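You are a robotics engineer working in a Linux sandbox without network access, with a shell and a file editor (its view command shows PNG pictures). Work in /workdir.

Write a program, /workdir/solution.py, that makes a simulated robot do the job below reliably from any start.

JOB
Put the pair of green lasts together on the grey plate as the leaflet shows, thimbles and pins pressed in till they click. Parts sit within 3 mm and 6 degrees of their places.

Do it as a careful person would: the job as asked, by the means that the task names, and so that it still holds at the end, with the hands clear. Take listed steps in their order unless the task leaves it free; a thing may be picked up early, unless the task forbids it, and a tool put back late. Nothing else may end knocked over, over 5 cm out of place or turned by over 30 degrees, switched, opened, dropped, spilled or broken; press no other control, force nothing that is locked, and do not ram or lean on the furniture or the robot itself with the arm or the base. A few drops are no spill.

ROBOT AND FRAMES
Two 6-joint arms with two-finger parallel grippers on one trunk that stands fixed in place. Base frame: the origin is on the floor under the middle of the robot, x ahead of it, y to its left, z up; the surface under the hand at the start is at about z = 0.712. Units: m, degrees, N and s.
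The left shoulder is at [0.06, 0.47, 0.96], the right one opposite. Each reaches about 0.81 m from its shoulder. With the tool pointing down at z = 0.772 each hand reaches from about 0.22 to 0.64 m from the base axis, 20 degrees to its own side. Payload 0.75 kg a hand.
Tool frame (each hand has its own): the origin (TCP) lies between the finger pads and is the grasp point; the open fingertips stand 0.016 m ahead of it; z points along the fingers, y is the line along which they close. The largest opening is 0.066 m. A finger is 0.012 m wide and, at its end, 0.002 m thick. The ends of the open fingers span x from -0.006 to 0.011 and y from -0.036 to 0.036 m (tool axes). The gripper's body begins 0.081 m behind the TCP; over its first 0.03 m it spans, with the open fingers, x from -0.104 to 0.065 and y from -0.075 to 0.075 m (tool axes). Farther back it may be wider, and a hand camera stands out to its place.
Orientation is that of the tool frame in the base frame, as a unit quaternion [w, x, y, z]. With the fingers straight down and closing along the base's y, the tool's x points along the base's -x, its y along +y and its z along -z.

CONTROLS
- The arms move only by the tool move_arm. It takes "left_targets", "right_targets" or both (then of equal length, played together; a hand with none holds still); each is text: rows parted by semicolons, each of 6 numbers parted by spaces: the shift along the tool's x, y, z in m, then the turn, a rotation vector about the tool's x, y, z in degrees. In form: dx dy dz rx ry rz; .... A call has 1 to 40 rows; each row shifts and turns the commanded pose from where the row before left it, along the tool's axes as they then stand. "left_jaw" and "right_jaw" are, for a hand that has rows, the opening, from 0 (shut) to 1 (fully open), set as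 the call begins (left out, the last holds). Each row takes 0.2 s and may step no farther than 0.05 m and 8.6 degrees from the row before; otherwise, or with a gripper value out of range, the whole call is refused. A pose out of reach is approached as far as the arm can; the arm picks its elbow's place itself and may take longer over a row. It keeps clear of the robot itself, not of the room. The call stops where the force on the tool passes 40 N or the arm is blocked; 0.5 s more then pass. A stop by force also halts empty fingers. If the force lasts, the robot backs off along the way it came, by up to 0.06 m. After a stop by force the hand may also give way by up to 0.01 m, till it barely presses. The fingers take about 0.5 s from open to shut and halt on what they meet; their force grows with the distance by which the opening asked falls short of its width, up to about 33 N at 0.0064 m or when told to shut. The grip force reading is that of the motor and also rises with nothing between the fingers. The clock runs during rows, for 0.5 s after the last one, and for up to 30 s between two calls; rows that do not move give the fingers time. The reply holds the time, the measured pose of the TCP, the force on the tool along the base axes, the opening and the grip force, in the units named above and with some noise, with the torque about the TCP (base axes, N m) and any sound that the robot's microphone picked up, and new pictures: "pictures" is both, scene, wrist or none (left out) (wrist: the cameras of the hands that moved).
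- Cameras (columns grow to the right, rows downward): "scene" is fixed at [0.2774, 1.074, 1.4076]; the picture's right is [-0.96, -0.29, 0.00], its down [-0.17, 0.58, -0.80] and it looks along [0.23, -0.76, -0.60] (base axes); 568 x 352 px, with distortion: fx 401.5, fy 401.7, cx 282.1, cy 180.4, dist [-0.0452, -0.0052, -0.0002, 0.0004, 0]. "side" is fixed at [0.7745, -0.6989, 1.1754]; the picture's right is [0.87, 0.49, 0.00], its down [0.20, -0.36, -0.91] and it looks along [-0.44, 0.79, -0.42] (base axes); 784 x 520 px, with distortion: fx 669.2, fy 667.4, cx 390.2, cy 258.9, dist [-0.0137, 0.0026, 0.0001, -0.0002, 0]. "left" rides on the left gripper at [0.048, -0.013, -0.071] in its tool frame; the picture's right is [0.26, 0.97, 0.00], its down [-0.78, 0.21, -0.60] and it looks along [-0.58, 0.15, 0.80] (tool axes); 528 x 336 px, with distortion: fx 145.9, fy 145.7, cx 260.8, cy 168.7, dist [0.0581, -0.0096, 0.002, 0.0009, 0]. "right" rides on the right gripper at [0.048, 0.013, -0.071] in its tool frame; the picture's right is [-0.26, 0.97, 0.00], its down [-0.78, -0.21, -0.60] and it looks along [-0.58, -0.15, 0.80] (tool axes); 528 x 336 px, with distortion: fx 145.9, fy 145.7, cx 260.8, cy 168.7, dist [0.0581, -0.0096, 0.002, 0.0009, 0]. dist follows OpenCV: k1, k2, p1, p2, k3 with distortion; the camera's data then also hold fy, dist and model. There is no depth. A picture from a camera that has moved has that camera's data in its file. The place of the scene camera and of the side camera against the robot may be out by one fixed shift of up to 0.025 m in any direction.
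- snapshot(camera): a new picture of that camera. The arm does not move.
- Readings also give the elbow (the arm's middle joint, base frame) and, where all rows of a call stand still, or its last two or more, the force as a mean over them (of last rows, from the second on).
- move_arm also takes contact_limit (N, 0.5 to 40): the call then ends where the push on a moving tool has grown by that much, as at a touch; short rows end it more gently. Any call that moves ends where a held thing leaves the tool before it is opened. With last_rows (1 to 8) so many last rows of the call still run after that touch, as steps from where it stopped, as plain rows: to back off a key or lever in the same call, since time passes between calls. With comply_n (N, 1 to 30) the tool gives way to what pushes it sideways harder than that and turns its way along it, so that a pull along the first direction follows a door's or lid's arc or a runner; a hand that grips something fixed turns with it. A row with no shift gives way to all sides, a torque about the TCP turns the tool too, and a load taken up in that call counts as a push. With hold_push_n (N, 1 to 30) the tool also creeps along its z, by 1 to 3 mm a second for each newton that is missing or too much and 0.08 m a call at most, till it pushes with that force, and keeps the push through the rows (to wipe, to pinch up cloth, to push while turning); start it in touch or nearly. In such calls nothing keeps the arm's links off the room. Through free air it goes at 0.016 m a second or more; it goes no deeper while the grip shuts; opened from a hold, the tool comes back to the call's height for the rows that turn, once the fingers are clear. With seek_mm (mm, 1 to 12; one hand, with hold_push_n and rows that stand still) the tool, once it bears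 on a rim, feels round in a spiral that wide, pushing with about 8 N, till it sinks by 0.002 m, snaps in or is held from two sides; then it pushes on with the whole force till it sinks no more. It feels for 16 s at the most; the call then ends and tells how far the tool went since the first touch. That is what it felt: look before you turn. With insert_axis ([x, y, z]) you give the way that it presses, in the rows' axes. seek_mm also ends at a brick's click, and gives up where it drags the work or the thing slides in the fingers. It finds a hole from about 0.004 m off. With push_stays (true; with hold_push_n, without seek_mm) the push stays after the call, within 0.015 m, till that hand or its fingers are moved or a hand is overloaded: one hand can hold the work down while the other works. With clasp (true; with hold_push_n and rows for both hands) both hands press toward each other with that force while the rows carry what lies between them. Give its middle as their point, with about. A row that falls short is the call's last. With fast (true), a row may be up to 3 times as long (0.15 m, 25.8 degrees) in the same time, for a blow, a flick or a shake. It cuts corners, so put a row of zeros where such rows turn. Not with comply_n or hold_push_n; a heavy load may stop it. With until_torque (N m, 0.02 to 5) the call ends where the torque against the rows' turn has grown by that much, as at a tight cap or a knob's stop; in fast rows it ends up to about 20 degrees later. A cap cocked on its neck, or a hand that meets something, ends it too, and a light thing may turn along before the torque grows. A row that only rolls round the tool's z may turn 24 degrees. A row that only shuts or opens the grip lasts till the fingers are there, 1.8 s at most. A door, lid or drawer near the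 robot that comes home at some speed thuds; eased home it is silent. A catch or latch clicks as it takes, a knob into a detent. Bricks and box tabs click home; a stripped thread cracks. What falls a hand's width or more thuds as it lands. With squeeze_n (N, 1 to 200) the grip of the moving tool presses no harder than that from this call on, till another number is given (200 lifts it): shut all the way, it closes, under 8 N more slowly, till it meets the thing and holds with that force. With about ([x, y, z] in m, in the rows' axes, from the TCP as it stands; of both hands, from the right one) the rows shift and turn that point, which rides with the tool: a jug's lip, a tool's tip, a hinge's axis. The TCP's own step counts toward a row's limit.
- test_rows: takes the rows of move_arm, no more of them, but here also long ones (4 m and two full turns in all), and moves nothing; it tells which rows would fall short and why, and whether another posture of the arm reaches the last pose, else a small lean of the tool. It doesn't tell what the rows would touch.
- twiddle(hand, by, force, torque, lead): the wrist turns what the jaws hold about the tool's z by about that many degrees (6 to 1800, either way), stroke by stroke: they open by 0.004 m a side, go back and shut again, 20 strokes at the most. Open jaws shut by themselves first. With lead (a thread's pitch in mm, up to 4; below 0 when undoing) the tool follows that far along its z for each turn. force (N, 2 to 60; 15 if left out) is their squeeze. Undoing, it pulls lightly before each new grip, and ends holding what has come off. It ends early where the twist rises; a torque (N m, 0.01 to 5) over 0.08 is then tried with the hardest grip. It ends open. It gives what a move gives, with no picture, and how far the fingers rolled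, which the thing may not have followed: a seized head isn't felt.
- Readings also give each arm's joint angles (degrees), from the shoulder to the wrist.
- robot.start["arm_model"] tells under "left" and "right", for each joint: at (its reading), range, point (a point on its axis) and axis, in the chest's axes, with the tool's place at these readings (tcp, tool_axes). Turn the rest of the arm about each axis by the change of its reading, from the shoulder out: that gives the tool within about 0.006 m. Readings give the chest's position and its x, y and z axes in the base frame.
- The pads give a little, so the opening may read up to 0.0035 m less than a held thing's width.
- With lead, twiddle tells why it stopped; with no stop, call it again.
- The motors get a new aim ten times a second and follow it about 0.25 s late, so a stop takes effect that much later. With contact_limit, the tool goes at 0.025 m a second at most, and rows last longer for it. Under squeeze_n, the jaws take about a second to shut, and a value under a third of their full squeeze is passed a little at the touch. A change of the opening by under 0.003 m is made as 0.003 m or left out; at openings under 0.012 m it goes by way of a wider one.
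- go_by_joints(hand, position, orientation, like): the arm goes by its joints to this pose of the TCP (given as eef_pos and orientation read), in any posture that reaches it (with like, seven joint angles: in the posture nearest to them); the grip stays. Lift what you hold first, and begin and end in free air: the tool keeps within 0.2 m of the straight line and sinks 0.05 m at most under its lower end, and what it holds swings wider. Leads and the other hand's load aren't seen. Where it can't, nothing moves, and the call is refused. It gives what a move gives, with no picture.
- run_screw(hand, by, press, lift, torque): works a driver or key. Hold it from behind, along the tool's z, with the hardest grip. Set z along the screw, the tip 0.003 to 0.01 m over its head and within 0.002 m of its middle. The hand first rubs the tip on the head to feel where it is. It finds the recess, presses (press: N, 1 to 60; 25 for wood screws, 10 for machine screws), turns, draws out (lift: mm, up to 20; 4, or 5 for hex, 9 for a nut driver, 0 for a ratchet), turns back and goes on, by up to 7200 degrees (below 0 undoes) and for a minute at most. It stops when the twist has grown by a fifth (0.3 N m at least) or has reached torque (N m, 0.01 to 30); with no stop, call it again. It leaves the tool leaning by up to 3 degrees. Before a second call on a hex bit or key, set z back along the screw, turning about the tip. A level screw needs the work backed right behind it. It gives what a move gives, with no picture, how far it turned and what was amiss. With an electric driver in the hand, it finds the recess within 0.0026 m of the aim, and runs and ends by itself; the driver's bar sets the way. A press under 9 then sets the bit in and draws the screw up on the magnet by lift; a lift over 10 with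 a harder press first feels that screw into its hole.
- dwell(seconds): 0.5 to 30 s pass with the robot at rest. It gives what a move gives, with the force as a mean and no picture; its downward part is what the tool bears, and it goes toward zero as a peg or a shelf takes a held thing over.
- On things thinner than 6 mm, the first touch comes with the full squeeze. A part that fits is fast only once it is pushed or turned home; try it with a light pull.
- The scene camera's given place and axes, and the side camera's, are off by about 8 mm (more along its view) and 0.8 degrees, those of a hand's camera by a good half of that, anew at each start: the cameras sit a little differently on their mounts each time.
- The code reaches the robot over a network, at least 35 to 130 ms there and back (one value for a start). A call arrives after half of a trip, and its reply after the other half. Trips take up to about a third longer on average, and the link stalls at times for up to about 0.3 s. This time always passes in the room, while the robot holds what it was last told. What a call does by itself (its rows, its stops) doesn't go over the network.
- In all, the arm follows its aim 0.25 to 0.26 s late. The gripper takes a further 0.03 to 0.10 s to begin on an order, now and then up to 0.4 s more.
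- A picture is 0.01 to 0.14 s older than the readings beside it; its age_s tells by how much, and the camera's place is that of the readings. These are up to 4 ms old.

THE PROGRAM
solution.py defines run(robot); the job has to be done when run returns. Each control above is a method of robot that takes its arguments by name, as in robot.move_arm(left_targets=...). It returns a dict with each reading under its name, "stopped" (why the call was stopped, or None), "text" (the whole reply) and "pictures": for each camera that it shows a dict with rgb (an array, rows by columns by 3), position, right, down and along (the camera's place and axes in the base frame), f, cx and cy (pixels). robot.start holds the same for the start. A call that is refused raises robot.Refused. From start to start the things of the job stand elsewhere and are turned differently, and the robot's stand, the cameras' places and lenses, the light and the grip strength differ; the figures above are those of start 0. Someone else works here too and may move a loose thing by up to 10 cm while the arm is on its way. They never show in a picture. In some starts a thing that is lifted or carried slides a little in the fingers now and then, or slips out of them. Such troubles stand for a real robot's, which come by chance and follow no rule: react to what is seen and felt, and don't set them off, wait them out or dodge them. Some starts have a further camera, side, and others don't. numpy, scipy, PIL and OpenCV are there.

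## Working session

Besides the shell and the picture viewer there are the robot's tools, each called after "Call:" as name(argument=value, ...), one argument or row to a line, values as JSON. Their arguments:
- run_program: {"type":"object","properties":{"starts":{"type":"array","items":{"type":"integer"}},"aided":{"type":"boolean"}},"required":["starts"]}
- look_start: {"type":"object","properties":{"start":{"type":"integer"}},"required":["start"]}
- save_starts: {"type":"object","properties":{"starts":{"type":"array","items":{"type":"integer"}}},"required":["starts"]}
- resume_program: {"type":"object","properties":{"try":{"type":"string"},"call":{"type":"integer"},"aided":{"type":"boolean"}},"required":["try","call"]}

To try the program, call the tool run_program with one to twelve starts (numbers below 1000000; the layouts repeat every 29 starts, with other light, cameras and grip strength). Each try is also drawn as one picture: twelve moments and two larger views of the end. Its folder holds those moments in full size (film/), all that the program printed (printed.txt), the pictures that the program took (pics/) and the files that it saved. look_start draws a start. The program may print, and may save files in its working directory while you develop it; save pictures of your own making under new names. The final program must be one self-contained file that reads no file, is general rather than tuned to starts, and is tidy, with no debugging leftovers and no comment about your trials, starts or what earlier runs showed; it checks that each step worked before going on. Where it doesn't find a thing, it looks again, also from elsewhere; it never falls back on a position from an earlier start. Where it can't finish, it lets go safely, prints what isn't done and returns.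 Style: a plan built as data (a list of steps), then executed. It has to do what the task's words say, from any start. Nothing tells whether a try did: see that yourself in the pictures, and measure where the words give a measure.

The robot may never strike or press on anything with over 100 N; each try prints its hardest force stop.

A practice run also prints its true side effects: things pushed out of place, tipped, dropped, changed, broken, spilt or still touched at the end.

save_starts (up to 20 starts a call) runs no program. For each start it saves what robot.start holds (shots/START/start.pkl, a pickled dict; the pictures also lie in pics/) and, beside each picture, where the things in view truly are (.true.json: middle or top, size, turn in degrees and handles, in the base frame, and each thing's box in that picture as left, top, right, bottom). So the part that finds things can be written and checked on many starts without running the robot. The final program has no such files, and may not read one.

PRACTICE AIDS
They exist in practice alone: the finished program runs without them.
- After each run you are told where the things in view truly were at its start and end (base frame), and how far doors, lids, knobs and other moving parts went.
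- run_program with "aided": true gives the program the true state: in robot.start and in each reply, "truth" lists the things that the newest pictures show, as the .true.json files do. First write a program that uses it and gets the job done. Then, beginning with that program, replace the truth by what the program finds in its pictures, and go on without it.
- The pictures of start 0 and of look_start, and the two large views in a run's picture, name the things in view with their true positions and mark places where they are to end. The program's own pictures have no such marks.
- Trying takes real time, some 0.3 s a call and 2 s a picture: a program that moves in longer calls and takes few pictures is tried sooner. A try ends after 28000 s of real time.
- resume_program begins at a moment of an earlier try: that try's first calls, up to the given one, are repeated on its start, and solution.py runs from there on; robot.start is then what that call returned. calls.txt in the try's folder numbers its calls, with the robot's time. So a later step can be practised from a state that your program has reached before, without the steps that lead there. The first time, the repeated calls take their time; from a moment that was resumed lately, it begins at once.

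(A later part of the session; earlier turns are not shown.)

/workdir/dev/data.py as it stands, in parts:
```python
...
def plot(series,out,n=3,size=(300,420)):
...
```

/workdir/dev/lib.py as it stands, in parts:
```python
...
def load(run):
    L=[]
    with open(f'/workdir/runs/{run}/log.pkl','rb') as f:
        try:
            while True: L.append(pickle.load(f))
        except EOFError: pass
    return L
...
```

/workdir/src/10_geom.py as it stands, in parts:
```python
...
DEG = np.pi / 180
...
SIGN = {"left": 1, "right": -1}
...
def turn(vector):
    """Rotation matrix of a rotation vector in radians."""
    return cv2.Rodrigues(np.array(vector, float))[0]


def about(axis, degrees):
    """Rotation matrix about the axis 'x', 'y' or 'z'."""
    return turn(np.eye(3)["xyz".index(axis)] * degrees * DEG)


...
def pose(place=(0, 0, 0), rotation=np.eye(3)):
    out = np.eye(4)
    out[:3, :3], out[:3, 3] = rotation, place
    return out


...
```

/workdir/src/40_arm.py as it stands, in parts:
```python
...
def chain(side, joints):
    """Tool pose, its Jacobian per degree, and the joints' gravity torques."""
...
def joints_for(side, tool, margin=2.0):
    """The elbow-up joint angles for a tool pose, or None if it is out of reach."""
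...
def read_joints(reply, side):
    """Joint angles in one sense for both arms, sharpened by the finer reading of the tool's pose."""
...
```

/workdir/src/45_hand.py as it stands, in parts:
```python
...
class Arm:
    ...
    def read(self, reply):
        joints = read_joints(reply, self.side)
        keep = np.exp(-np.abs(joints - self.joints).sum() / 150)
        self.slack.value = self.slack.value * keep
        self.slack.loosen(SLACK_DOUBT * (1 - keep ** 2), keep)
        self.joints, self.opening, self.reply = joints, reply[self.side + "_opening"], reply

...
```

Call:
run_program(
  starts=[31,44,32,54,57,55,47,34,51,29,36,42],
  aided=true,
)

```text
start 31: the program ran to its end; ended at 151 s after 55 calls; force stops 0; side effects: none; picture: runs/013_start31/film.png
truly, at the start (base frame, m): heel plate middle [0.432, 0.351, 0.718], turned -136.0 degrees; left last body middle [0.442, 0.272, 0.744], turned -6.0 degrees; left instep block middle [0.347, 0.372, 0.727], turned 10.0 degrees; heel plate middle [0.384, -0.284, 0.718], turned 112.0 degrees; right last body middle [0.486, -0.061, 0.743], turned 95.0 degrees; right instep block middle [0.395, -0.085, 0.727], turned 14.0 degrees; pair tie middle [0.466, 0.409, 0.734], turned 5.0 degrees; steel thimble middle [0.485, -0.238, 0.719], turned -80.0 degrees; brass pin middle [0.451, -0.18, 0.745], turned -85.0 degrees; steel thimble middle [0.373, -0.01, 0.719], turned 120.0 degrees; brass pin middle [0.495, -0.176, 0.745], turned -85.0 degrees; tie rest middle [0.466, 0.409, 0.723], turned 5.0 degrees; heel strap middle [0.356, 0.504, 0.765], turned to 0.0 degrees (shut 0.0, open 150.0); pairing plate middle [0.454, 0.12, 0.727], turned -90.0 degrees; right shoe last middle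 [0.407, 0.503, 0.748], turned -2.0 degrees; right lasted sandal middle [0.407, 0.501, 0.747], turned -2.0 degrees
truly, at the end (base frame, m): heel plate middle [0.432, 0.351, 0.718], turned -136.0 degrees; left last body middle [0.442, 0.272, 0.744], turned -6.0 degrees; left instep block middle [0.347, 0.372, 0.727], turned 10.0 degrees; heel plate middle [0.384, -0.284, 0.718], turned 112.0 degrees; right last body middle [0.486, -0.061, 0.743], turned 95.0 degrees; right instep block middle [0.395, -0.085, 0.727], turned 14.0 degrees; pair tie middle [0.466, 0.409, 0.734], turned 5.0 degrees; steel thimble middle [0.485, -0.238, 0.719], turned -80.0 degrees; brass pin middle [0.451, -0.18, 0.745], turned -85.0 degrees; steel thimble middle [0.373, -0.01, 0.719], turned 120.0 degrees; brass pin middle [0.495, -0.176, 0.745], turned -85.0 degrees; pin rack middle [0.473, -0.178, 0.723], turned -85.0 degrees; right outsole middle [0.68, -0.355, 0.718], turned 0.0 degrees; last cradle middle [0.69, -0.245, 0.74], turned 0.0 degrees; left outsole middle [0.68, -0.44, 0.718], turned 0.0 degrees; heel strap middle [0.63, -0.535, 0.765], turned to 0.0 degrees (shut 0.0, open 150.0)
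truly, parts that move: heel strap turns from 0 (shut) to 150 (open) degrees: 0 at the start, 0 to 0 on the way, 0 at the end; heel strap turns from 0 (shut) to 150 (open) degrees: 0 at the start, 0 to 0 on the way, 0 at the end; heel strap turns from 0 (shut) to 150 (open) degrees: 0 at the start, 0 to 0 on the way, 0 at the end
[452.79 113.74] -0.849872616485009

start 44: the program ran to its end; ended at 170 s after 54 calls; force stops 0; side effects: none; picture: runs/013_start44/film.png
truly, at the start (base frame, m): heel plate middle [0.428, 0.351, 0.718], turned 121.0 degrees; left last body middle [0.416, 0.269, 0.744], turned 1.0 degrees; left instep block middle [0.351, 0.349, 0.727], turned 10.0 degrees; heel plate middle [0.273, -0.074, 0.718], turned -51.0 degrees; right last body middle [0.404, -0.031, 0.744], turned 0.0 degrees; right instep block middle [0.406, -0.113, 0.727], turned 14.0 degrees; pair tie middle [0.409, 0.421, 0.734], turned 13.0 degrees; steel thimble middle [0.331, -0.127, 0.719], turned 122.0 degrees; brass pin middle [0.4, -0.187, 0.745], turned -100.0 degrees; steel thimble middle [0.411, -0.278, 0.719], turned -141.0 degrees; brass pin middle [0.443, -0.195, 0.745], turned -100.0 degrees; tie rest middle [0.409, 0.421, 0.723], turned 13.0 degrees; heel strap middle [0.306, 0.504, 0.765], turned to 0.0 degrees (shut 0.0, open 150.0); right shoe last middle [0.357, 0.503, 0.748], turned -2.0 degrees; right lasted sandal middle [0.357, 0.501, 0.747], turned -2.0 degrees; heel strap middle [0.306, 0.585, 0.765], turned to 0.0 degrees (shut 0.0, open 150.0)
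truly, at the end (base frame, m): heel plate middle [0.428, 0.351, 0.718], turned 121.0 degrees; left last body middle [0.416, 0.269, 0.744], turned 1.0 degrees; left instep block middle [0.351, 0.349, 0.727], turned 10.0 degrees; heel plate middle [0.273, -0.074, 0.718], turned -51.0 degrees; right last body middle [0.404, -0.031, 0.744], turned 0.0 degrees; right instep block middle [0.406, -0.113, 0.727], turned 14.0 degrees; pair tie middle [0.409, 0.421, 0.734], turned 13.0 degrees; steel thimble middle [0.331, -0.127, 0.719], turned 122.0 degrees; brass pin middle [0.4, -0.187, 0.745], turned -100.0 degrees; steel thimble middle [0.411, -0.278, 0.719], turned -141.0 degrees; brass pin middle [0.443, -0.195, 0.745], turned -100.0 degrees; pin rack middle [0.422, -0.191, 0.723], turned -100.0 degrees; right outsole middle [0.63, -0.355, 0.718], turned 0.0 degrees; heel strap middle [0.306, 0.504, 0.765], turned to 0.0 degrees (shut 0.0, open 150.0); last cradle middle [0.64, -0.245, 0.74], turned 0.0 degrees; left outsole middle [0.63, -0.44, 0.718], turned 0.0 degrees
truly, parts that move: heel strap turns from 0 (shut) to 150 (open) degrees: 0 at the start, 0 to 0 on the way, 0 at the end; heel strap turns from 0 (shut) to 150 (open) degrees: 0 at the start, 0 to 0 on the way, 0 at the end; heel strap turns from 0 (shut) to 150 (open) degrees: 0 at the start, 0 to 0 on the way, 0 at the end
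[398.22 119.29] 0.44030611536087705

start 32: the program ran to its end; ended at 175 s after 58 calls; force stops 0; side effects: none; picture: runs/013_start32/film.png
truly, at the start (base frame, m): heel plate middle [0.532, 0.302, 0.718], turned 38.0 degrees; left last body middle [0.432, 0.222, 0.744], turned -8.0 degrees; left instep block middle [0.367, 0.307, 0.727], turned -5.0 degrees; heel plate middle [0.483, -0.145, 0.718], turned 170.0 degrees; right last body middle [0.46, -0.068, 0.744], turned 1.0 degrees; right instep block middle [0.383, -0.161, 0.727], turned 1.0 degrees; pair tie middle [0.449, 0.364, 0.734], turned -1.0 degrees; steel thimble middle [0.42, -0.358, 0.719], turned 112.0 degrees; brass pin middle [0.457, -0.267, 0.745], turned -90.0 degrees; steel thimble middle [0.337, -0.236, 0.719], turned -152.0 degrees; brass pin middle [0.501, -0.267, 0.745], turned -90.0 degrees; tie rest middle [0.449, 0.364, 0.723], turned -1.0 degrees; heel strap middle [0.356, 0.454, 0.765], turned to 0.0 degrees (shut 0.0, open 150.0); right shoe last middle [0.407, 0.453, 0.748], turned -2.0 degrees; pin rack middle [0.479, -0.267, 0.723], turned -90.0 degrees; right lasted sandal middle [0.407, 0.451, 0.747], turned -2.0 degrees
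truly, at the end (base frame, m): heel plate middle [0.532, 0.302, 0.718], turned 38.0 degrees; left last body middle [0.432, 0.222, 0.744], turned -8.0 degrees; left instep block middle [0.367, 0.307, 0.727], turned -5.0 degrees; heel plate middle [0.483, -0.145, 0.718], turned 170.0 degrees; right last body middle [0.46, -0.068, 0.744], turned 1.0 degrees; right instep block middle [0.383, -0.161, 0.727], turned 1.0 degrees; pair tie middle [0.449, 0.364, 0.734], turned -1.0 degrees; steel thimble middle [0.42, -0.358, 0.719], turned 112.0 degrees; brass pin middle [0.457, -0.267, 0.745], turned -90.0 degrees; steel thimble middle [0.337, -0.236, 0.719], turned -152.0 degrees; brass pin middle [0.501, -0.267, 0.745], turned -90.0 degrees; pin rack middle [0.479, -0.267, 0.723], turned -90.0 degrees; right outsole middle [0.68, -0.405, 0.718], turned 0.0 degrees; heel strap middle [0.356, 0.454, 0.765], turned to 0.0 degrees (shut 0.0, open 150.0); last cradle middle [0.69, -0.295, 0.74], turned 0.0 degrees; left outsole middle [0.68, -0.49, 0.718], turned 0.0 degrees
truly, parts that move: heel strap turns from 0 (shut) to 150 (open) degrees: 0 at the start, 0 to 0 on the way, 0 at the end; heel strap turns from 0 (shut) to 150 (open) degrees: 0 at the start, 0 to 0 on the way, 0 at the end; heel strap turns from 0 (shut) to 150 (open) degrees: 0 at the start, 0 to 0 on the way, 0 at the end
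[458.92  69.22] -0.38202162352457375

start 54: the program ran to its end; ended at 161 s after 54 calls; force stops 0; side effects: none; picture: runs/013_start54/film.png
truly, at the start (base frame, m): heel plate middle [0.549, 0.303, 0.718], turned -92.0 degrees; left last body middle [0.488, 0.224, 0.744], turned -9.0 degrees; left instep block middle [0.346, 0.298, 0.727], turned 63.0 degrees; heel plate middle [0.336, -0.174, 0.718], turned 48.0 degrees; right last body middle [0.448, -0.076, 0.744], turned 7.0 degrees; right instep block middle [0.555, -0.302, 0.727], turned -2.0 degrees; pair tie middle [0.539, 0.36, 0.734], turned 3.0 degrees; steel thimble middle [0.328, -0.038, 0.719], turned -113.0 degrees; brass pin middle [0.454, -0.217, 0.745], turned -75.0 degrees; steel thimble middle [0.555, -0.113, 0.719], turned 146.0 degrees; brass pin middle [0.497, -0.206, 0.745], turned -75.0 degrees; pin rack middle [0.475, -0.211, 0.723], turned -75.0 degrees; pairing plate middle [0.454, 0.07, 0.727], turned -90.0 degrees; heel strap middle [0.356, 0.454, 0.765], turned to 0.0 degrees (shut 0.0, open 150.0); right shoe last middle [0.407, 0.453, 0.748], turned -2.0 degrees; tie rest middle [0.539, 0.36, 0.723], turned 3.0 degrees
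truly, at the end (base frame, m): heel plate middle [0.549, 0.303, 0.718], turned -92.0 degrees; left last body middle [0.488, 0.224, 0.744], turned -9.0 degrees; left instep block middle [0.346, 0.298, 0.727], turned 63.0 degrees; heel plate middle [0.336, -0.174, 0.718], turned 48.0 degrees; right last body middle [0.448, -0.076, 0.744], turned 7.0 degrees; right instep block middle [0.555, -0.302, 0.727], turned -2.0 degrees; pair tie middle [0.539, 0.36, 0.734], turned 3.0 degrees; steel thimble middle [0.328, -0.038, 0.719], turned -113.0 degrees; brass pin middle [0.454, -0.217, 0.745], turned -75.0 degrees; steel thimble middle [0.555, -0.113, 0.719], turned 146.0 degrees; brass pin middle [0.497, -0.206, 0.745], turned -75.0 degrees; pin rack middle [0.475, -0.211, 0.723], turned -75.0 degrees; heel strap middle [0.356, 0.454, 0.765], turned to 0.0 degrees (shut 0.0, open 150.0); right outsole middle [0.68, -0.405, 0.718], turned 0.0 degrees; last cradle middle [0.69, -0.295, 0.74], turned 0.0 degrees; heel strap middle [0.629, -0.585, 0.765], turned to 0.0 degrees (shut 0.0, open 150.0)
truly, parts that move: heel strap turns from 0 (shut) to 150 (open) degrees: 0 at the start, 0 to 0 on the way, 0 at the end; heel strap turns from 0 (shut) to 150 (open) degrees: 0 at the start, 0 to 0 on the way, 0 at the end; heel strap turns from 0 (shut) to 150 (open) degrees: 0 at the start, 0 to 0 on the way, 0 at the end; heel strap turns from 0 (shut) to 150 (open) degrees: 0 at the start, 0 to 0 on the way, 0 at the end
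[445.31  69.68] 0.2706023127144184

start 57: the program ran to its end; ended at 159 s after 54 calls; force stops 0; side effects: none; picture: runs/013_start57/film.png
truly, at the start (base frame, m): heel plate middle [0.598, 0.285, 0.718], turned -134.0 degrees; left last body middle [0.543, 0.179, 0.743], turned 180.0 degrees; left instep block middle [0.373, 0.252, 0.727], turned 80.0 degrees; heel plate middle [0.6, -0.349, 0.718], turned 44.0 degrees; right last body middle [0.523, -0.127, 0.743], turned -3.0 degrees; right instep block middle [0.437, -0.204, 0.727], turned 173.0 degrees; pair tie middle [0.503, 0.3, 0.734], turned 30.0 degrees; steel thimble middle [0.458, -0.36, 0.719], turned -113.0 degrees; brass pin middle [0.468, -0.281, 0.745], turned -86.0 degrees; steel thimble middle [0.537, -0.35, 0.719], turned -174.0 degrees; brass pin middle [0.512, -0.278, 0.745], turned -86.0 degrees; pairing plate middle [0.504, 0.02, 0.727], turned -90.0 degrees; heel strap middle [0.406, 0.404, 0.765], turned to 0.0 degrees (shut 0.0, open 150.0); tie rest middle [0.503, 0.3, 0.723], turned 30.0 degrees; right shoe last middle [0.457, 0.403, 0.748], turned -2.0 degrees; right lasted sandal middle [0.457, 0.401, 0.747], turned -2.0 degrees
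truly, at the end (base frame, m): heel plate middle [0.598, 0.285, 0.718], turned -134.0 degrees; left last body middle [0.543, 0.179, 0.743], turned 180.0 degrees; left instep block middle [0.373, 0.252, 0.727], turned 80.0 degrees; heel plate middle [0.6, -0.349, 0.718], turned 44.0 degrees; right last body middle [0.523, -0.127, 0.743], turned -3.0 degrees; right instep block middle [0.437, -0.204, 0.727], turned 173.0 degrees; pair tie middle [0.503, 0.3, 0.734], turned 30.0 degrees; steel thimble middle [0.458, -0.36, 0.719], turned -113.0 degrees; brass pin middle [0.468, -0.281, 0.745], turned -86.0 degrees; steel thimble middle [0.537, -0.35, 0.719], turned -174.0 degrees; brass pin middle [0.512, -0.278, 0.745], turned -86.0 degrees; pin rack middle [0.49, -0.28, 0.723], turned -86.0 degrees; right outsole middle [0.73, -0.455, 0.718], turned 0.0 degrees; last cradle middle [0.74, -0.345, 0.74], turned 0.0 degrees; heel strap middle [0.406, 0.404, 0.765], turned to 0.0 degrees (shut 0.0, open 150.0); left outsole middle [0.73, -0.54, 0.718], turned 0.0 degrees
truly, parts that move: heel strap turns from 0 (shut) to 150 (open) degrees: 0 at the start, 0 to 0 on the way, 0 at the end; heel strap turns from 0 (shut) to 150 (open) degrees: 0 at the start, 0 to 0 on the way, 0 at the end; heel strap turns from 0 (shut) to 150 (open) degrees: 0 at the start, 0 to 0 on the way, 0 at the end
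[502.95  18.35] 0.0182910514295085

start 55: the program ran to its end; ended at 180 s after 58 calls; force stops 0; side effects: none; picture: runs/013_start55/film.png
truly, at the start (base frame, m): heel plate middle [0.603, 0.13, 0.718], turned 95.0 degrees; left last body middle [0.48, 0.066, 0.744], turned 5.0 degrees; left instep block middle [0.509, 0.153, 0.727], turned 15.0 degrees; heel plate middle [0.372, -0.157, 0.718], turned 46.0 degrees; right last body middle [0.48, -0.267, 0.744], turned -14.0 degrees; right instep block middle [0.568, -0.506, 0.727], turned -176.0 degrees; pair tie middle [0.529, 0.223, 0.734], turned -9.0 degrees; steel thimble middle [0.603, -0.251, 0.719], turned -131.0 degrees; brass pin middle [0.468, -0.361, 0.745], turned -98.0 degrees; steel thimble middle [0.497, -0.449, 0.719], turned -87.0 degrees; brass pin middle [0.511, -0.367, 0.745], turned -98.0 degrees; pin rack middle [0.489, -0.364, 0.723], turned -98.0 degrees; pairing plate middle [0.504, -0.08, 0.727], turned -90.0 degrees; heel strap middle [0.406, 0.304, 0.765], turned to 0.0 degrees (shut 0.0, open 150.0); right shoe last middle [0.457, 0.303, 0.748], turned -2.0 degrees; tie rest middle [0.529, 0.223, 0.723], turned -9.0 degrees
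truly, at the end (base frame, m): heel plate middle [0.603, 0.13, 0.718], turned 95.0 degrees; left last body middle [0.48, 0.066, 0.744], turned 5.0 degrees; left instep block middle [0.509, 0.153, 0.727], turned 15.0 degrees; heel plate middle [0.372, -0.157, 0.718], turned 46.0 degrees; right last body middle [0.48, -0.267, 0.744], turned -14.0 degrees; right instep block middle [0.568, -0.506, 0.727], turned -176.0 degrees; pair tie middle [0.529, 0.223, 0.734], turned -9.0 degrees; steel thimble middle [0.603, -0.251, 0.719], turned -131.0 degrees; brass pin middle [0.468, -0.361, 0.745], turned -98.0 degrees; steel thimble middle [0.497, -0.449, 0.719], turned -87.0 degrees; brass pin middle [0.511, -0.367, 0.745], turned -98.0 degrees; pin rack middle [0.489, -0.364, 0.723], turned -98.0 degrees; right outsole middle [0.73, -0.555, 0.718], turned 0.0 degrees; heel strap middle [0.406, 0.385, 0.765], turned to 0.0 degrees (shut 0.0, open 150.0); last cradle middle [0.74, -0.445, 0.74], turned 0.0 degrees; heel strap middle [0.406, 0.304, 0.765], turned to 0.0 degrees (shut 0.0, open 150.0)
truly, parts that move: heel strap turns from 0 (shut) to 150 (open) degrees: 0 at the start, 0 to 0 on the way, 0 at the end; heel strap turns from 0 (shut) to 150 (open) degrees: 0 at the start, 0 to 0 on the way, 0 at the end; heel strap turns from 0 (shut) to 150 (open) degrees: 0 at the start, 0 to 0 on the way, 0 at the end; heel strap turns from 0 (shut) to 150 (open) degrees: 0 at the start, 0 to 0 on the way, 0 at the end
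[510.85 -74.08] 0.6929745464606936

start 47: the program ran to its end; ended at 154 s after 56 calls; force stops 0; side effects: none; picture: runs/013_start47/film.png
truly, at the start (base frame, m): heel plate middle [0.51, 0.161, 0.718], turned 27.0 degrees; left last body middle [0.465, 0.08, 0.744], turned -1.0 degrees; left instep block middle [0.423, 0.161, 0.727], turned 5.0 degrees; heel plate middle [0.546, -0.319, 0.718], turned 34.0 degrees; right last body middle [0.475, -0.225, 0.744], turned 2.0 degrees; right instep block middle [0.424, -0.31, 0.727], turned 22.0 degrees; pair tie middle [0.488, 0.224, 0.734], turned 4.0 degrees; steel thimble middle [0.34, -0.358, 0.719], turned -91.0 degrees; brass pin middle [0.432, -0.375, 0.745], turned -90.0 degrees; steel thimble middle [0.573, -0.449, 0.719], turned 180.0 degrees; brass pin middle [0.476, -0.375, 0.745], turned -90.0 degrees; pin rack middle [0.454, -0.375, 0.723], turned -90.0 degrees; heel strap middle [0.356, 0.304, 0.765], turned to 0.0 degrees (shut 0.0, open 150.0); pairing plate middle [0.454, -0.08, 0.727], turned -90.0 degrees; right shoe last middle [0.407, 0.303, 0.748], turned -2.0 degrees; tie rest middle [0.488, 0.224, 0.723], turned 4.0 degrees
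truly, at the end (base frame, m): heel plate middle [0.51, 0.161, 0.718], turned 27.0 degrees; left last body middle [0.465, 0.08, 0.744], turned -1.0 degrees; left instep block middle [0.423, 0.161, 0.727], turned 5.0 degrees; heel plate middle [0.546, -0.319, 0.718], turned 34.0 degrees; right last body middle [0.475, -0.225, 0.744], turned 2.0 degrees; right instep block middle [0.424, -0.31, 0.727], turned 22.0 degrees; pair tie middle [0.488, 0.224, 0.734], turned 4.0 degrees; steel thimble middle [0.34, -0.358, 0.719], turned -91.0 degrees; brass pin middle [0.432, -0.375, 0.745], turned -90.0 degrees; steel thimble middle [0.573, -0.449, 0.719], turned 180.0 degrees; brass pin middle [0.476, -0.375, 0.745], turned -90.0 degrees; pin rack middle [0.454, -0.375, 0.723], turned -90.0 degrees; heel strap middle [0.356, 0.385, 0.765], turned to 0.0 degrees (shut 0.0, open 150.0); heel strap middle [0.356, 0.304, 0.765], turned to 0.0 degrees (shut 0.0, open 150.0); right outsole middle [0.68, -0.555, 0.718], turned 0.0 degrees; last cradle middle [0.69, -0.445, 0.74], turned 0.0 degrees
truly, parts that move: heel strap turns from 0 (shut) to 150 (open) degrees: 0 at the start, 0 to 0 on the way, 0 at the end; heel strap turns from 0 (shut) to 150 (open) degrees: 0 at the start, 0 to 0 on the way, 0 at the end; heel strap turns from 0 (shut) to 150 (open) degrees: 0 at the start, 0 to 0 on the way, 0 at the end; heel strap turns from 0 (shut) to 150 (open) degrees: 0 at the start, 0 to 0 on the way, 0 at the end
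[448.99 -84.77] -0.4866076874023855

start 34: the program ran to its end; ended at 152 s after 54 calls; force stops 0; side effects: none; picture: runs/013_start34/film.png
truly, at the start (base frame, m): heel plate middle [0.291, 0.067, 0.718], turned 39.0 degrees; left last body middle [0.421, 0.077, 0.744], turned 4.0 degrees; left instep block middle [0.443, 0.159, 0.727], turned 4.0 degrees; heel plate middle [0.461, -0.327, 0.718], turned -94.0 degrees; right last body middle [0.404, -0.231, 0.744], turned 0.0 degrees; right instep block middle [0.288, -0.303, 0.727], turned -91.0 degrees; pair tie middle [0.377, 0.226, 0.734], turned 6.0 degrees; steel thimble middle [0.395, -0.524, 0.719], turned -152.0 degrees; brass pin middle [0.389, -0.41, 0.745], turned -85.0 degrees; steel thimble middle [0.383, -0.313, 0.719], turned 172.0 degrees; brass pin middle [0.433, -0.406, 0.745], turned -85.0 degrees; tie rest middle [0.377, 0.226, 0.723], turned 6.0 degrees; pairing plate middle [0.404, -0.08, 0.727], turned -90.0 degrees; right shoe last middle [0.635, 0.081, 0.749], turned 3.0 degrees; heel strap middle [0.306, 0.304, 0.765], turned to 0.0 degrees (shut 0.0, open 150.0); pin rack middle [0.411, -0.408, 0.723], turned -85.0 degrees
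truly, at the end (base frame, m): heel plate middle [0.291, 0.067, 0.718], turned 39.0 degrees; left last body middle [0.421, 0.077, 0.744], turned 4.0 degrees; left instep block middle [0.443, 0.159, 0.727], turned 4.0 degrees; heel plate middle [0.461, -0.327, 0.718], turned -94.0 degrees; right last body middle [0.404, -0.231, 0.744], turned 0.0 degrees; right instep block middle [0.288, -0.303, 0.727], turned -91.0 degrees; pair tie middle [0.377, 0.226, 0.734], turned 6.0 degrees; steel thimble middle [0.395, -0.524, 0.719], turned -152.0 degrees; brass pin middle [0.389, -0.41, 0.745], turned -85.0 degrees; steel thimble middle [0.383, -0.313, 0.719], turned 172.0 degrees; brass pin middle [0.433, -0.406, 0.745], turned -85.0 degrees; pin rack middle [0.411, -0.408, 0.723], turned -85.0 degrees; heel strap middle [0.306, 0.385, 0.765], turned to 0.0 degrees (shut 0.0, open 150.0); heel strap middle [0.306, 0.304, 0.765], turned to 0.0 degrees (shut 0.0, open 150.0); right outsole middle [0.63, -0.555, 0.718], turned 0.0 degrees; heel strap middle [0.299, 0.491, 0.765], turned to 0.0 degrees (shut 0.0, open 150.0)
truly, parts that move: heel strap turns from 0 (shut) to 150 (open) degrees: 0 at the start, 0 to 0 on the way, 0 at the end; heel strap turns from 0 (shut) to 150 (open) degrees: 0 at the start, 0 to 0 on the way, 0 at the end; heel strap turns from 0 (shut) to 150 (open) degrees: 0 at the start, 0 to 0 on the way, 0 at the end; heel strap turns from 0 (shut) to 150 (open) degrees: 0 at the start, 0 to 0 on the way, 0 at the end
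[404.75 -79.92] -0.005220997523788778

start 51: the program ran to its end; ended at 155 s after 54 calls; force stops 0; side effects: none; picture: runs/013_start51/film.png
truly, at the start (base frame, m): heel plate middle [0.446, 0.148, 0.718], turned 67.0 degrees; left last body middle [0.431, 0.067, 0.744], turned 3.0 degrees; left instep block middle [0.362, 0.158, 0.727], turned -1.0 degrees; heel plate middle [0.291, -0.272, 0.718], turned -81.0 degrees; right last body middle [0.426, -0.23, 0.744], turned 6.0 degrees; right instep block middle [0.406, -0.314, 0.727], turned 10.0 degrees; pair tie middle [0.395, 0.219, 0.734], turned -8.0 degrees; steel thimble middle [0.428, -0.43, 0.719], turned 134.0 degrees; brass pin middle [0.382, -0.375, 0.745], turned -90.0 degrees; steel thimble middle [0.324, -0.451, 0.719], turned 147.0 degrees; brass pin middle [0.426, -0.375, 0.745], turned -90.0 degrees; tie rest middle [0.395, 0.219, 0.723], turned -8.0 degrees; pairing plate middle [0.404, -0.08, 0.727], turned -90.0 degrees; heel strap middle [0.306, 0.304, 0.765], turned to 0.0 degrees (shut 0.0, open 150.0); pin rack middle [0.404, -0.375, 0.723], turned -90.0 degrees; right shoe last middle [0.357, 0.303, 0.748], turned -2.0 degrees
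truly, at the end (base frame, m): heel plate middle [0.446, 0.148, 0.718], turned 67.0 degrees; left last body middle [0.431, 0.067, 0.744], turned 3.0 degrees; left instep block middle [0.362, 0.158, 0.727], turned -1.0 degrees; heel plate middle [0.291, -0.272, 0.718], turned -81.0 degrees; right last body middle [0.426, -0.23, 0.744], turned 6.0 degrees; right instep block middle [0.406, -0.314, 0.727], turned 10.0 degrees; pair tie middle [0.395, 0.219, 0.734], turned -8.0 degrees; steel thimble middle [0.428, -0.43, 0.719], turned 134.0 degrees; brass pin middle [0.382, -0.375, 0.745], turned -90.0 degrees; steel thimble middle [0.324, -0.451, 0.719], turned 147.0 degrees; brass pin middle [0.426, -0.375, 0.745], turned -90.0 degrees; pin rack middle [0.404, -0.375, 0.723], turned -90.0 degrees; heel strap middle [0.306, 0.385, 0.765], turned to 0.0 degrees (shut 0.0, open 150.0); heel strap middle [0.306, 0.304, 0.765], turned to 0.0 degrees (shut 0.0, open 150.0); right outsole middle [0.63, -0.555, 0.718], turned 0.0 degrees; heel strap middle [0.299, 0.491, 0.765], turned to 0.0 degrees (shut 0.0, open 150.0)
truly, parts that move: heel strap turns from 0 (shut) to 150 (open) degrees: 0 at the start, 0 to 0 on the way, 0 at the end; heel strap turns from 0 (shut) to 150 (open) degrees: 0 at the start, 0 to 0 on the way, 0 at the end; heel strap turns from 0 (shut) to 150 (open) degrees: 0 at the start, 0 to 0 on the way, 0 at the end; heel strap turns from 0 (shut) to 150 (open) degrees: 0 at the start, 0 to 0 on the way, 0 at the end
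[410.24 -80.94] 0.05274209444453066

start 29: the program ran to its end; ended at 160 s after 55 calls; force stops 0; side effects: none; picture: runs/013_start29/film.png
truly, at the start (base frame, m): heel plate middle [0.535, 0.26, 0.718], turned 24.0 degrees; left last body middle [0.449, 0.161, 0.744], turned 1.0 degrees; left instep block middle [0.445, 0.239, 0.727], turned 3.0 degrees; heel plate middle [0.333, -0.005, 0.718], turned -8.0 degrees; right last body middle [0.422, -0.118, 0.744], turned 1.0 degrees; right instep block middle [0.457, -0.199, 0.727], turned 1.0 degrees; pair tie middle [0.4, 0.308, 0.734], turned -2.0 degrees; steel thimble middle [0.533, -0.179, 0.719], turned 14.0 degrees; brass pin middle [0.437, -0.306, 0.745], turned -101.0 degrees; steel thimble middle [0.324, -0.207, 0.719], turned 143.0 degrees; brass pin middle [0.48, -0.314, 0.745], turned -101.0 degrees; pin rack middle [0.459, -0.31, 0.723], turned -101.0 degrees; pairing plate middle [0.454, 0.02, 0.727], turned -90.0 degrees; tie rest middle [0.4, 0.308, 0.723], turned -2.0 degrees; heel strap middle [0.356, 0.404, 0.765], turned to 0.0 degrees (shut 0.0, open 150.0); right shoe last middle [0.407, 0.403, 0.748], turned -2.0 degrees
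truly, at the end (base frame, m): heel plate middle [0.535, 0.26, 0.718], turned 24.0 degrees; left last body middle [0.449, 0.161, 0.744], turned 1.0 degrees; left instep block middle [0.445, 0.239, 0.727], turned 3.0 degrees; heel plate middle [0.333, -0.005, 0.718], turned -8.0 degrees; right last body middle [0.422, -0.118, 0.744], turned 1.0 degrees; right instep block middle [0.457, -0.199, 0.727], turned 1.0 degrees; pair tie middle [0.4, 0.308, 0.734], turned -2.0 degrees; steel thimble middle [0.533, -0.179, 0.719], turned 14.0 degrees; brass pin middle [0.437, -0.306, 0.745], turned -101.0 degrees; steel thimble middle [0.324, -0.207, 0.719], turned 143.0 degrees; brass pin middle [0.48, -0.314, 0.745], turned -101.0 degrees; pin rack middle [0.459, -0.31, 0.723], turned -101.0 degrees; heel strap middle [0.356, 0.404, 0.765], turned to 0.0 degrees (shut 0.0, open 150.0); right outsole middle [0.68, -0.455, 0.718], turned 0.0 degrees; last cradle middle [0.69, -0.345, 0.74], turned 0.0 degrees; heel strap middle [0.356, 0.485, 0.765], turned to 0.0 degrees (shut 0.0, open 150.0)
truly, parts that move: heel strap turns from 0 (shut) to 150 (open) degrees: 0 at the start, 0 to 0 on the way, 0 at the end; heel strap turns from 0 (shut) to 150 (open) degrees: 0 at the start, 0 to 0 on the way, 0 at the end; heel strap turns from 0 (shut) to 150 (open) degrees: 0 at the start, 0 to 0 on the way, 0 at the end
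[449.95  18.99] -0.049049249620701584

start 36: the program ran to its end; ended at 177 s after 58 calls; force stops 0; side effects: none; picture: runs/013_start36/film.png
truly, at the start (base frame, m): heel plate middle [0.519, 0.287, 0.718], turned -144.0 degrees; left last body middle [0.444, 0.165, 0.744], turned -3.0 degrees; left instep block middle [0.419, 0.247, 0.727], turned 15.0 degrees; heel plate middle [0.54, -0.213, 0.718], turned -47.0 degrees; right last body middle [0.464, -0.124, 0.743], turned -174.0 degrees; right instep block middle [0.507, -0.316, 0.727], turned -80.0 degrees; pair tie middle [0.421, 0.312, 0.734], turned -6.0 degrees; steel thimble middle [0.343, -0.169, 0.719], turned 158.0 degrees; brass pin middle [0.389, -0.241, 0.745], turned -88.0 degrees; steel thimble middle [0.443, -0.337, 0.719], turned 127.0 degrees; brass pin middle [0.433, -0.24, 0.745], turned -88.0 degrees; tie rest middle [0.421, 0.312, 0.723], turned -6.0 degrees; heel strap middle [0.356, 0.404, 0.765], turned to 0.0 degrees (shut 0.0, open 150.0); right shoe last middle [0.407, 0.403, 0.748], turned -2.0 degrees; right lasted sandal middle [0.407, 0.401, 0.747], turned -2.0 degrees; pairing plate middle [0.454, 0.02, 0.727], turned -90.0 degrees
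truly, at the end (base frame, m): heel plate middle [0.519, 0.287, 0.718], turned -144.0 degrees; left last body middle [0.444, 0.165, 0.744], turned -3.0 degrees; left instep block middle [0.419, 0.247, 0.727], turned 15.0 degrees; heel plate middle [0.54, -0.213, 0.718], turned -47.0 degrees; right last body middle [0.464, -0.124, 0.743], turned -174.0 degrees; right instep block middle [0.507, -0.316, 0.727], turned -80.0 degrees; pair tie middle [0.421, 0.312, 0.734], turned -6.0 degrees; steel thimble middle [0.343, -0.169, 0.719], turned 158.0 degrees; brass pin middle [0.389, -0.241, 0.745], turned -88.0 degrees; steel thimble middle [0.443, -0.337, 0.719], turned 127.0 degrees; brass pin middle [0.433, -0.24, 0.745], turned -88.0 degrees; pin rack middle [0.411, -0.24, 0.723], turned -88.0 degrees; heel strap middle [0.356, 0.404, 0.765], turned to 0.0 degrees (shut 0.0, open 150.0); right outsole middle [0.68, -0.455, 0.718], turned 0.0 degrees; last cradle middle [0.69, -0.345, 0.74], turned 0.0 degrees; heel strap middle [0.356, 0.485, 0.765], turned to 0.0 degrees (shut 0.0, open 150.0)
truly, parts that move: heel strap turns from 0 (shut) to 150 (open) degrees: 0 at the start, 0 to 0 on the way, 0 at the end; heel strap turns from 0 (shut) to 150 (open) degrees: 0 at the start, 0 to 0 on the way, 0 at the end; heel strap turns from 0 (shut) to 150 (open) degrees: 0 at the start, 0 to 0 on the way, 0 at the end
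[449.66  25.41] 0.7959039819367293

start 42: the program ran to its end; ended at 160 s after 53 calls; force stops 0; side effects: none; picture: runs/013_start42/film.png
truly, at the start (base frame, m): heel plate middle [0.32, 0.078, 0.718], turned -76.0 degrees; left last body middle [0.459, 0.129, 0.744], turned 3.0 degrees; left instep block middle [0.434, 0.205, 0.727], turned 5.0 degrees; heel plate middle [0.417, -0.243, 0.718], turned 56.0 degrees; right last body middle [0.469, -0.166, 0.744], turned 1.0 degrees; right instep block middle [0.496, -0.452, 0.727], turned -26.0 degrees; pair tie middle [0.48, 0.274, 0.734], turned 7.0 degrees; steel thimble middle [0.346, -0.191, 0.719], turned 106.0 degrees; brass pin middle [0.423, -0.322, 0.745], turned -92.0 degrees; steel thimble middle [0.344, -0.258, 0.719], turned -147.0 degrees; brass pin middle [0.467, -0.323, 0.745], turned -92.0 degrees; heel strap middle [0.356, 0.354, 0.765], turned to 0.0 degrees (shut 0.0, open 150.0); tie rest middle [0.48, 0.274, 0.723], turned 7.0 degrees; pairing plate middle [0.454, -0.03, 0.727], turned -90.0 degrees; right shoe last middle [0.407, 0.353, 0.748], turned -2.0 degrees; right lasted sandal middle [0.407, 0.351, 0.747], turned -2.0 degrees
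truly, at the end (base frame, m): heel plate middle [0.32, 0.078, 0.718], turned -76.0 degrees; left last body middle [0.459, 0.129, 0.744], turned 3.0 degrees; left instep block middle [0.434, 0.205, 0.727], turned 5.0 degrees; heel plate middle [0.417, -0.243, 0.718], turned 56.0 degrees; right last body middle [0.469, -0.166, 0.744], turned 1.0 degrees; right instep block middle [0.496, -0.452, 0.727], turned -26.0 degrees; pair tie middle [0.48, 0.274, 0.734], turned 7.0 degrees; steel thimble middle [0.346, -0.191, 0.719], turned 106.0 degrees; brass pin middle [0.423, -0.322, 0.745], turned -92.0 degrees; steel thimble middle [0.344, -0.258, 0.719], turned -147.0 degrees; brass pin middle [0.467, -0.323, 0.745], turned -92.0 degrees; pin rack middle [0.445, -0.323, 0.723], turned -92.0 degrees; heel strap middle [0.356, 0.354, 0.765], turned to 0.0 degrees (shut 0.0, open 150.0); heel strap middle [0.356, 0.435, 0.765], turned to 0.0 degrees (shut 0.0, open 150.0); right outsole middle [0.68, -0.505, 0.718], turned 0.0 degrees; last cradle middle [0.69, -0.395, 0.74], turned 0.0 degrees
truly, parts that move: heel strap turns from 0 (shut) to 150 (open) degrees: 0 at the start, 0 to 0 on the way, 0 at the end; heel strap turns from 0 (shut) to 150 (open) degrees: 0 at the start, 0 to 0 on the way, 0 at the end; heel strap turns from 0 (shut) to 150 (open) degrees: 0 at the start, 0 to 0 on the way, 0 at the end; heel strap turns from 0 (shut) to 150 (open) degrees: 0 at the start, 0 to 0 on the way, 0 at the end
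[459.98 -31.24] 0.04009387574832857
```

```bash
cd /workdir; cat > tmp/k1.py <<'E'
exec(open('/workdir/dev/lib.py').read())
rows=[]
for run in sorted(glob.glob('runs/013_*'))[:8]:
    L=load(run[5:]); cmd={}
    for name,kw,r in L[1:]:
        if name=='go_by_joints': cmd[kw['hand']]=pose(kw['position'],about('y',180)); continue
        for side in SIGN:
            if side+'_targets' in kw:
                R=[np.array(t.split(),float) for t in kw[side+'_targets'].split(';')]
                for t in R: cmd[side]=cmd[side]@pose(t[:3],turn(t[3:]*DEG))
                if len(R)==1:
                    q=read_joints(r,side); aim=joints_for(side,cmd[side],-5); T,J,g=chain(side,q)
                    if aim is None: continue
                    tau=(J/DEG).T@np.r_[r[side+'_ft_force'],r[side+'_wrist_torque']]
                    rows.append((aim-q,tau,g))
e,tau,g=[np.array(x) for x in zip(*rows)]
print(len(e)); 
for k in range(6):
    A=np.c_[e[:,k],g[:,k],np.ones(len(e))]; c=np.linalg.lstsq(A,tau[:,k],rcond=None)[0]; print(k,c,'sd e',e[:,k].std().round(2),'sd tau',tau[:,k].std().round(2),'res',(A@c-tau[:,k]).std().round(3))
plot([(f'j{k}',[(e[:,k],tau[:,k],0)]) for k in range(6)],'tmp/a.png')
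print(L[-1][2].keys()); print(L[-1][2]['text'][:900])
E
python3 tmp/k1.py
```

```text
194
0 [-0.46  0.    0.11] sd e 0.16 sd tau 0.44 res 0.432
1 [ 0.12  0.07 -0.39] sd e 1.11 sd tau 0.96 res 0.939
2 [-2.19  1.19 -5.89] sd e 0.62 sd tau 2.19 res 1.58
3 [ 0.01 -0.   -0.02] sd e 0.24 sd tau 0.14 res 0.139
4 [ 1.52  2.24 -0.48] sd e 0.38 sd tau 1.69 res 1.587
5 [-0.04 -0.02 -0.  ] sd e 0.35 sd tau 0.03 res 0.03
dict_keys(['stopped', 'text', 'time', 'left_eef_pos', 'left_orientation', 'left_ft_force', 'left_mean force', 'left_wrist_torque', 'left_opening', 'left_grip_force', 'left_joint angles', 'left_elbow', 'right_eef_pos', 'right_orientation', 'right_ft_force', 'right_mean force', 'right_wrist_torque', 'right_opening', 'right_grip_force', 'right_joint angles', 'right_elbow', "right joints allow a turn about the tool's z of", 'chest position', 'chest axes', 'truth', 'pictures'])
time: 153.5
left_eef_pos: [0.2689, 0.36, 0.9967]
left_orientation: [-0.003, 0.002, 1.0, 0.001]
left_ft_force: [0.0, 0.4, -0.9]
left_mean force: [-0.55, -0.17, -0.56]
left_wrist_torque: [-0.06, -0.13, 0.0]
left_opening: 0.0661
left_grip_force: 0.0
left_joint angles: [27.7, -21.8, 0.0, 124.1, 0.1, 78.0, 27.5]
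left_elbow: [0.0111, 0.496, 1.2611]
right_eef_pos: [0.4683, -0.5164, 0.8581]
right_orientation: [0.015, -0.688, 0.725, -0.002]
right_ft_force: [-0.7, 0.0, 0.7]
right_mean force: [-0.83, 0.83, 1.4]
right_wrist_torque: [0.03, -0.07, -0.03]
right_opening: 0.0661
right_grip_force: 0.0
right_joint angles: [-7.0, 19.5, 0.0, 103.9, 1.4, 55.3, -94.8]
right_elbow: [0.215, -0.4892, 1.2231]
right joints allow a turn about the tool's z of: [270.0, -80.0]
chest position: [-0.0001, -0.0002, 0.9601]
chest axes: [[1.0, 0.0, 0.0], [0.0, 1.0, 0.0], [0.0, 0.0, 1.0]]
```

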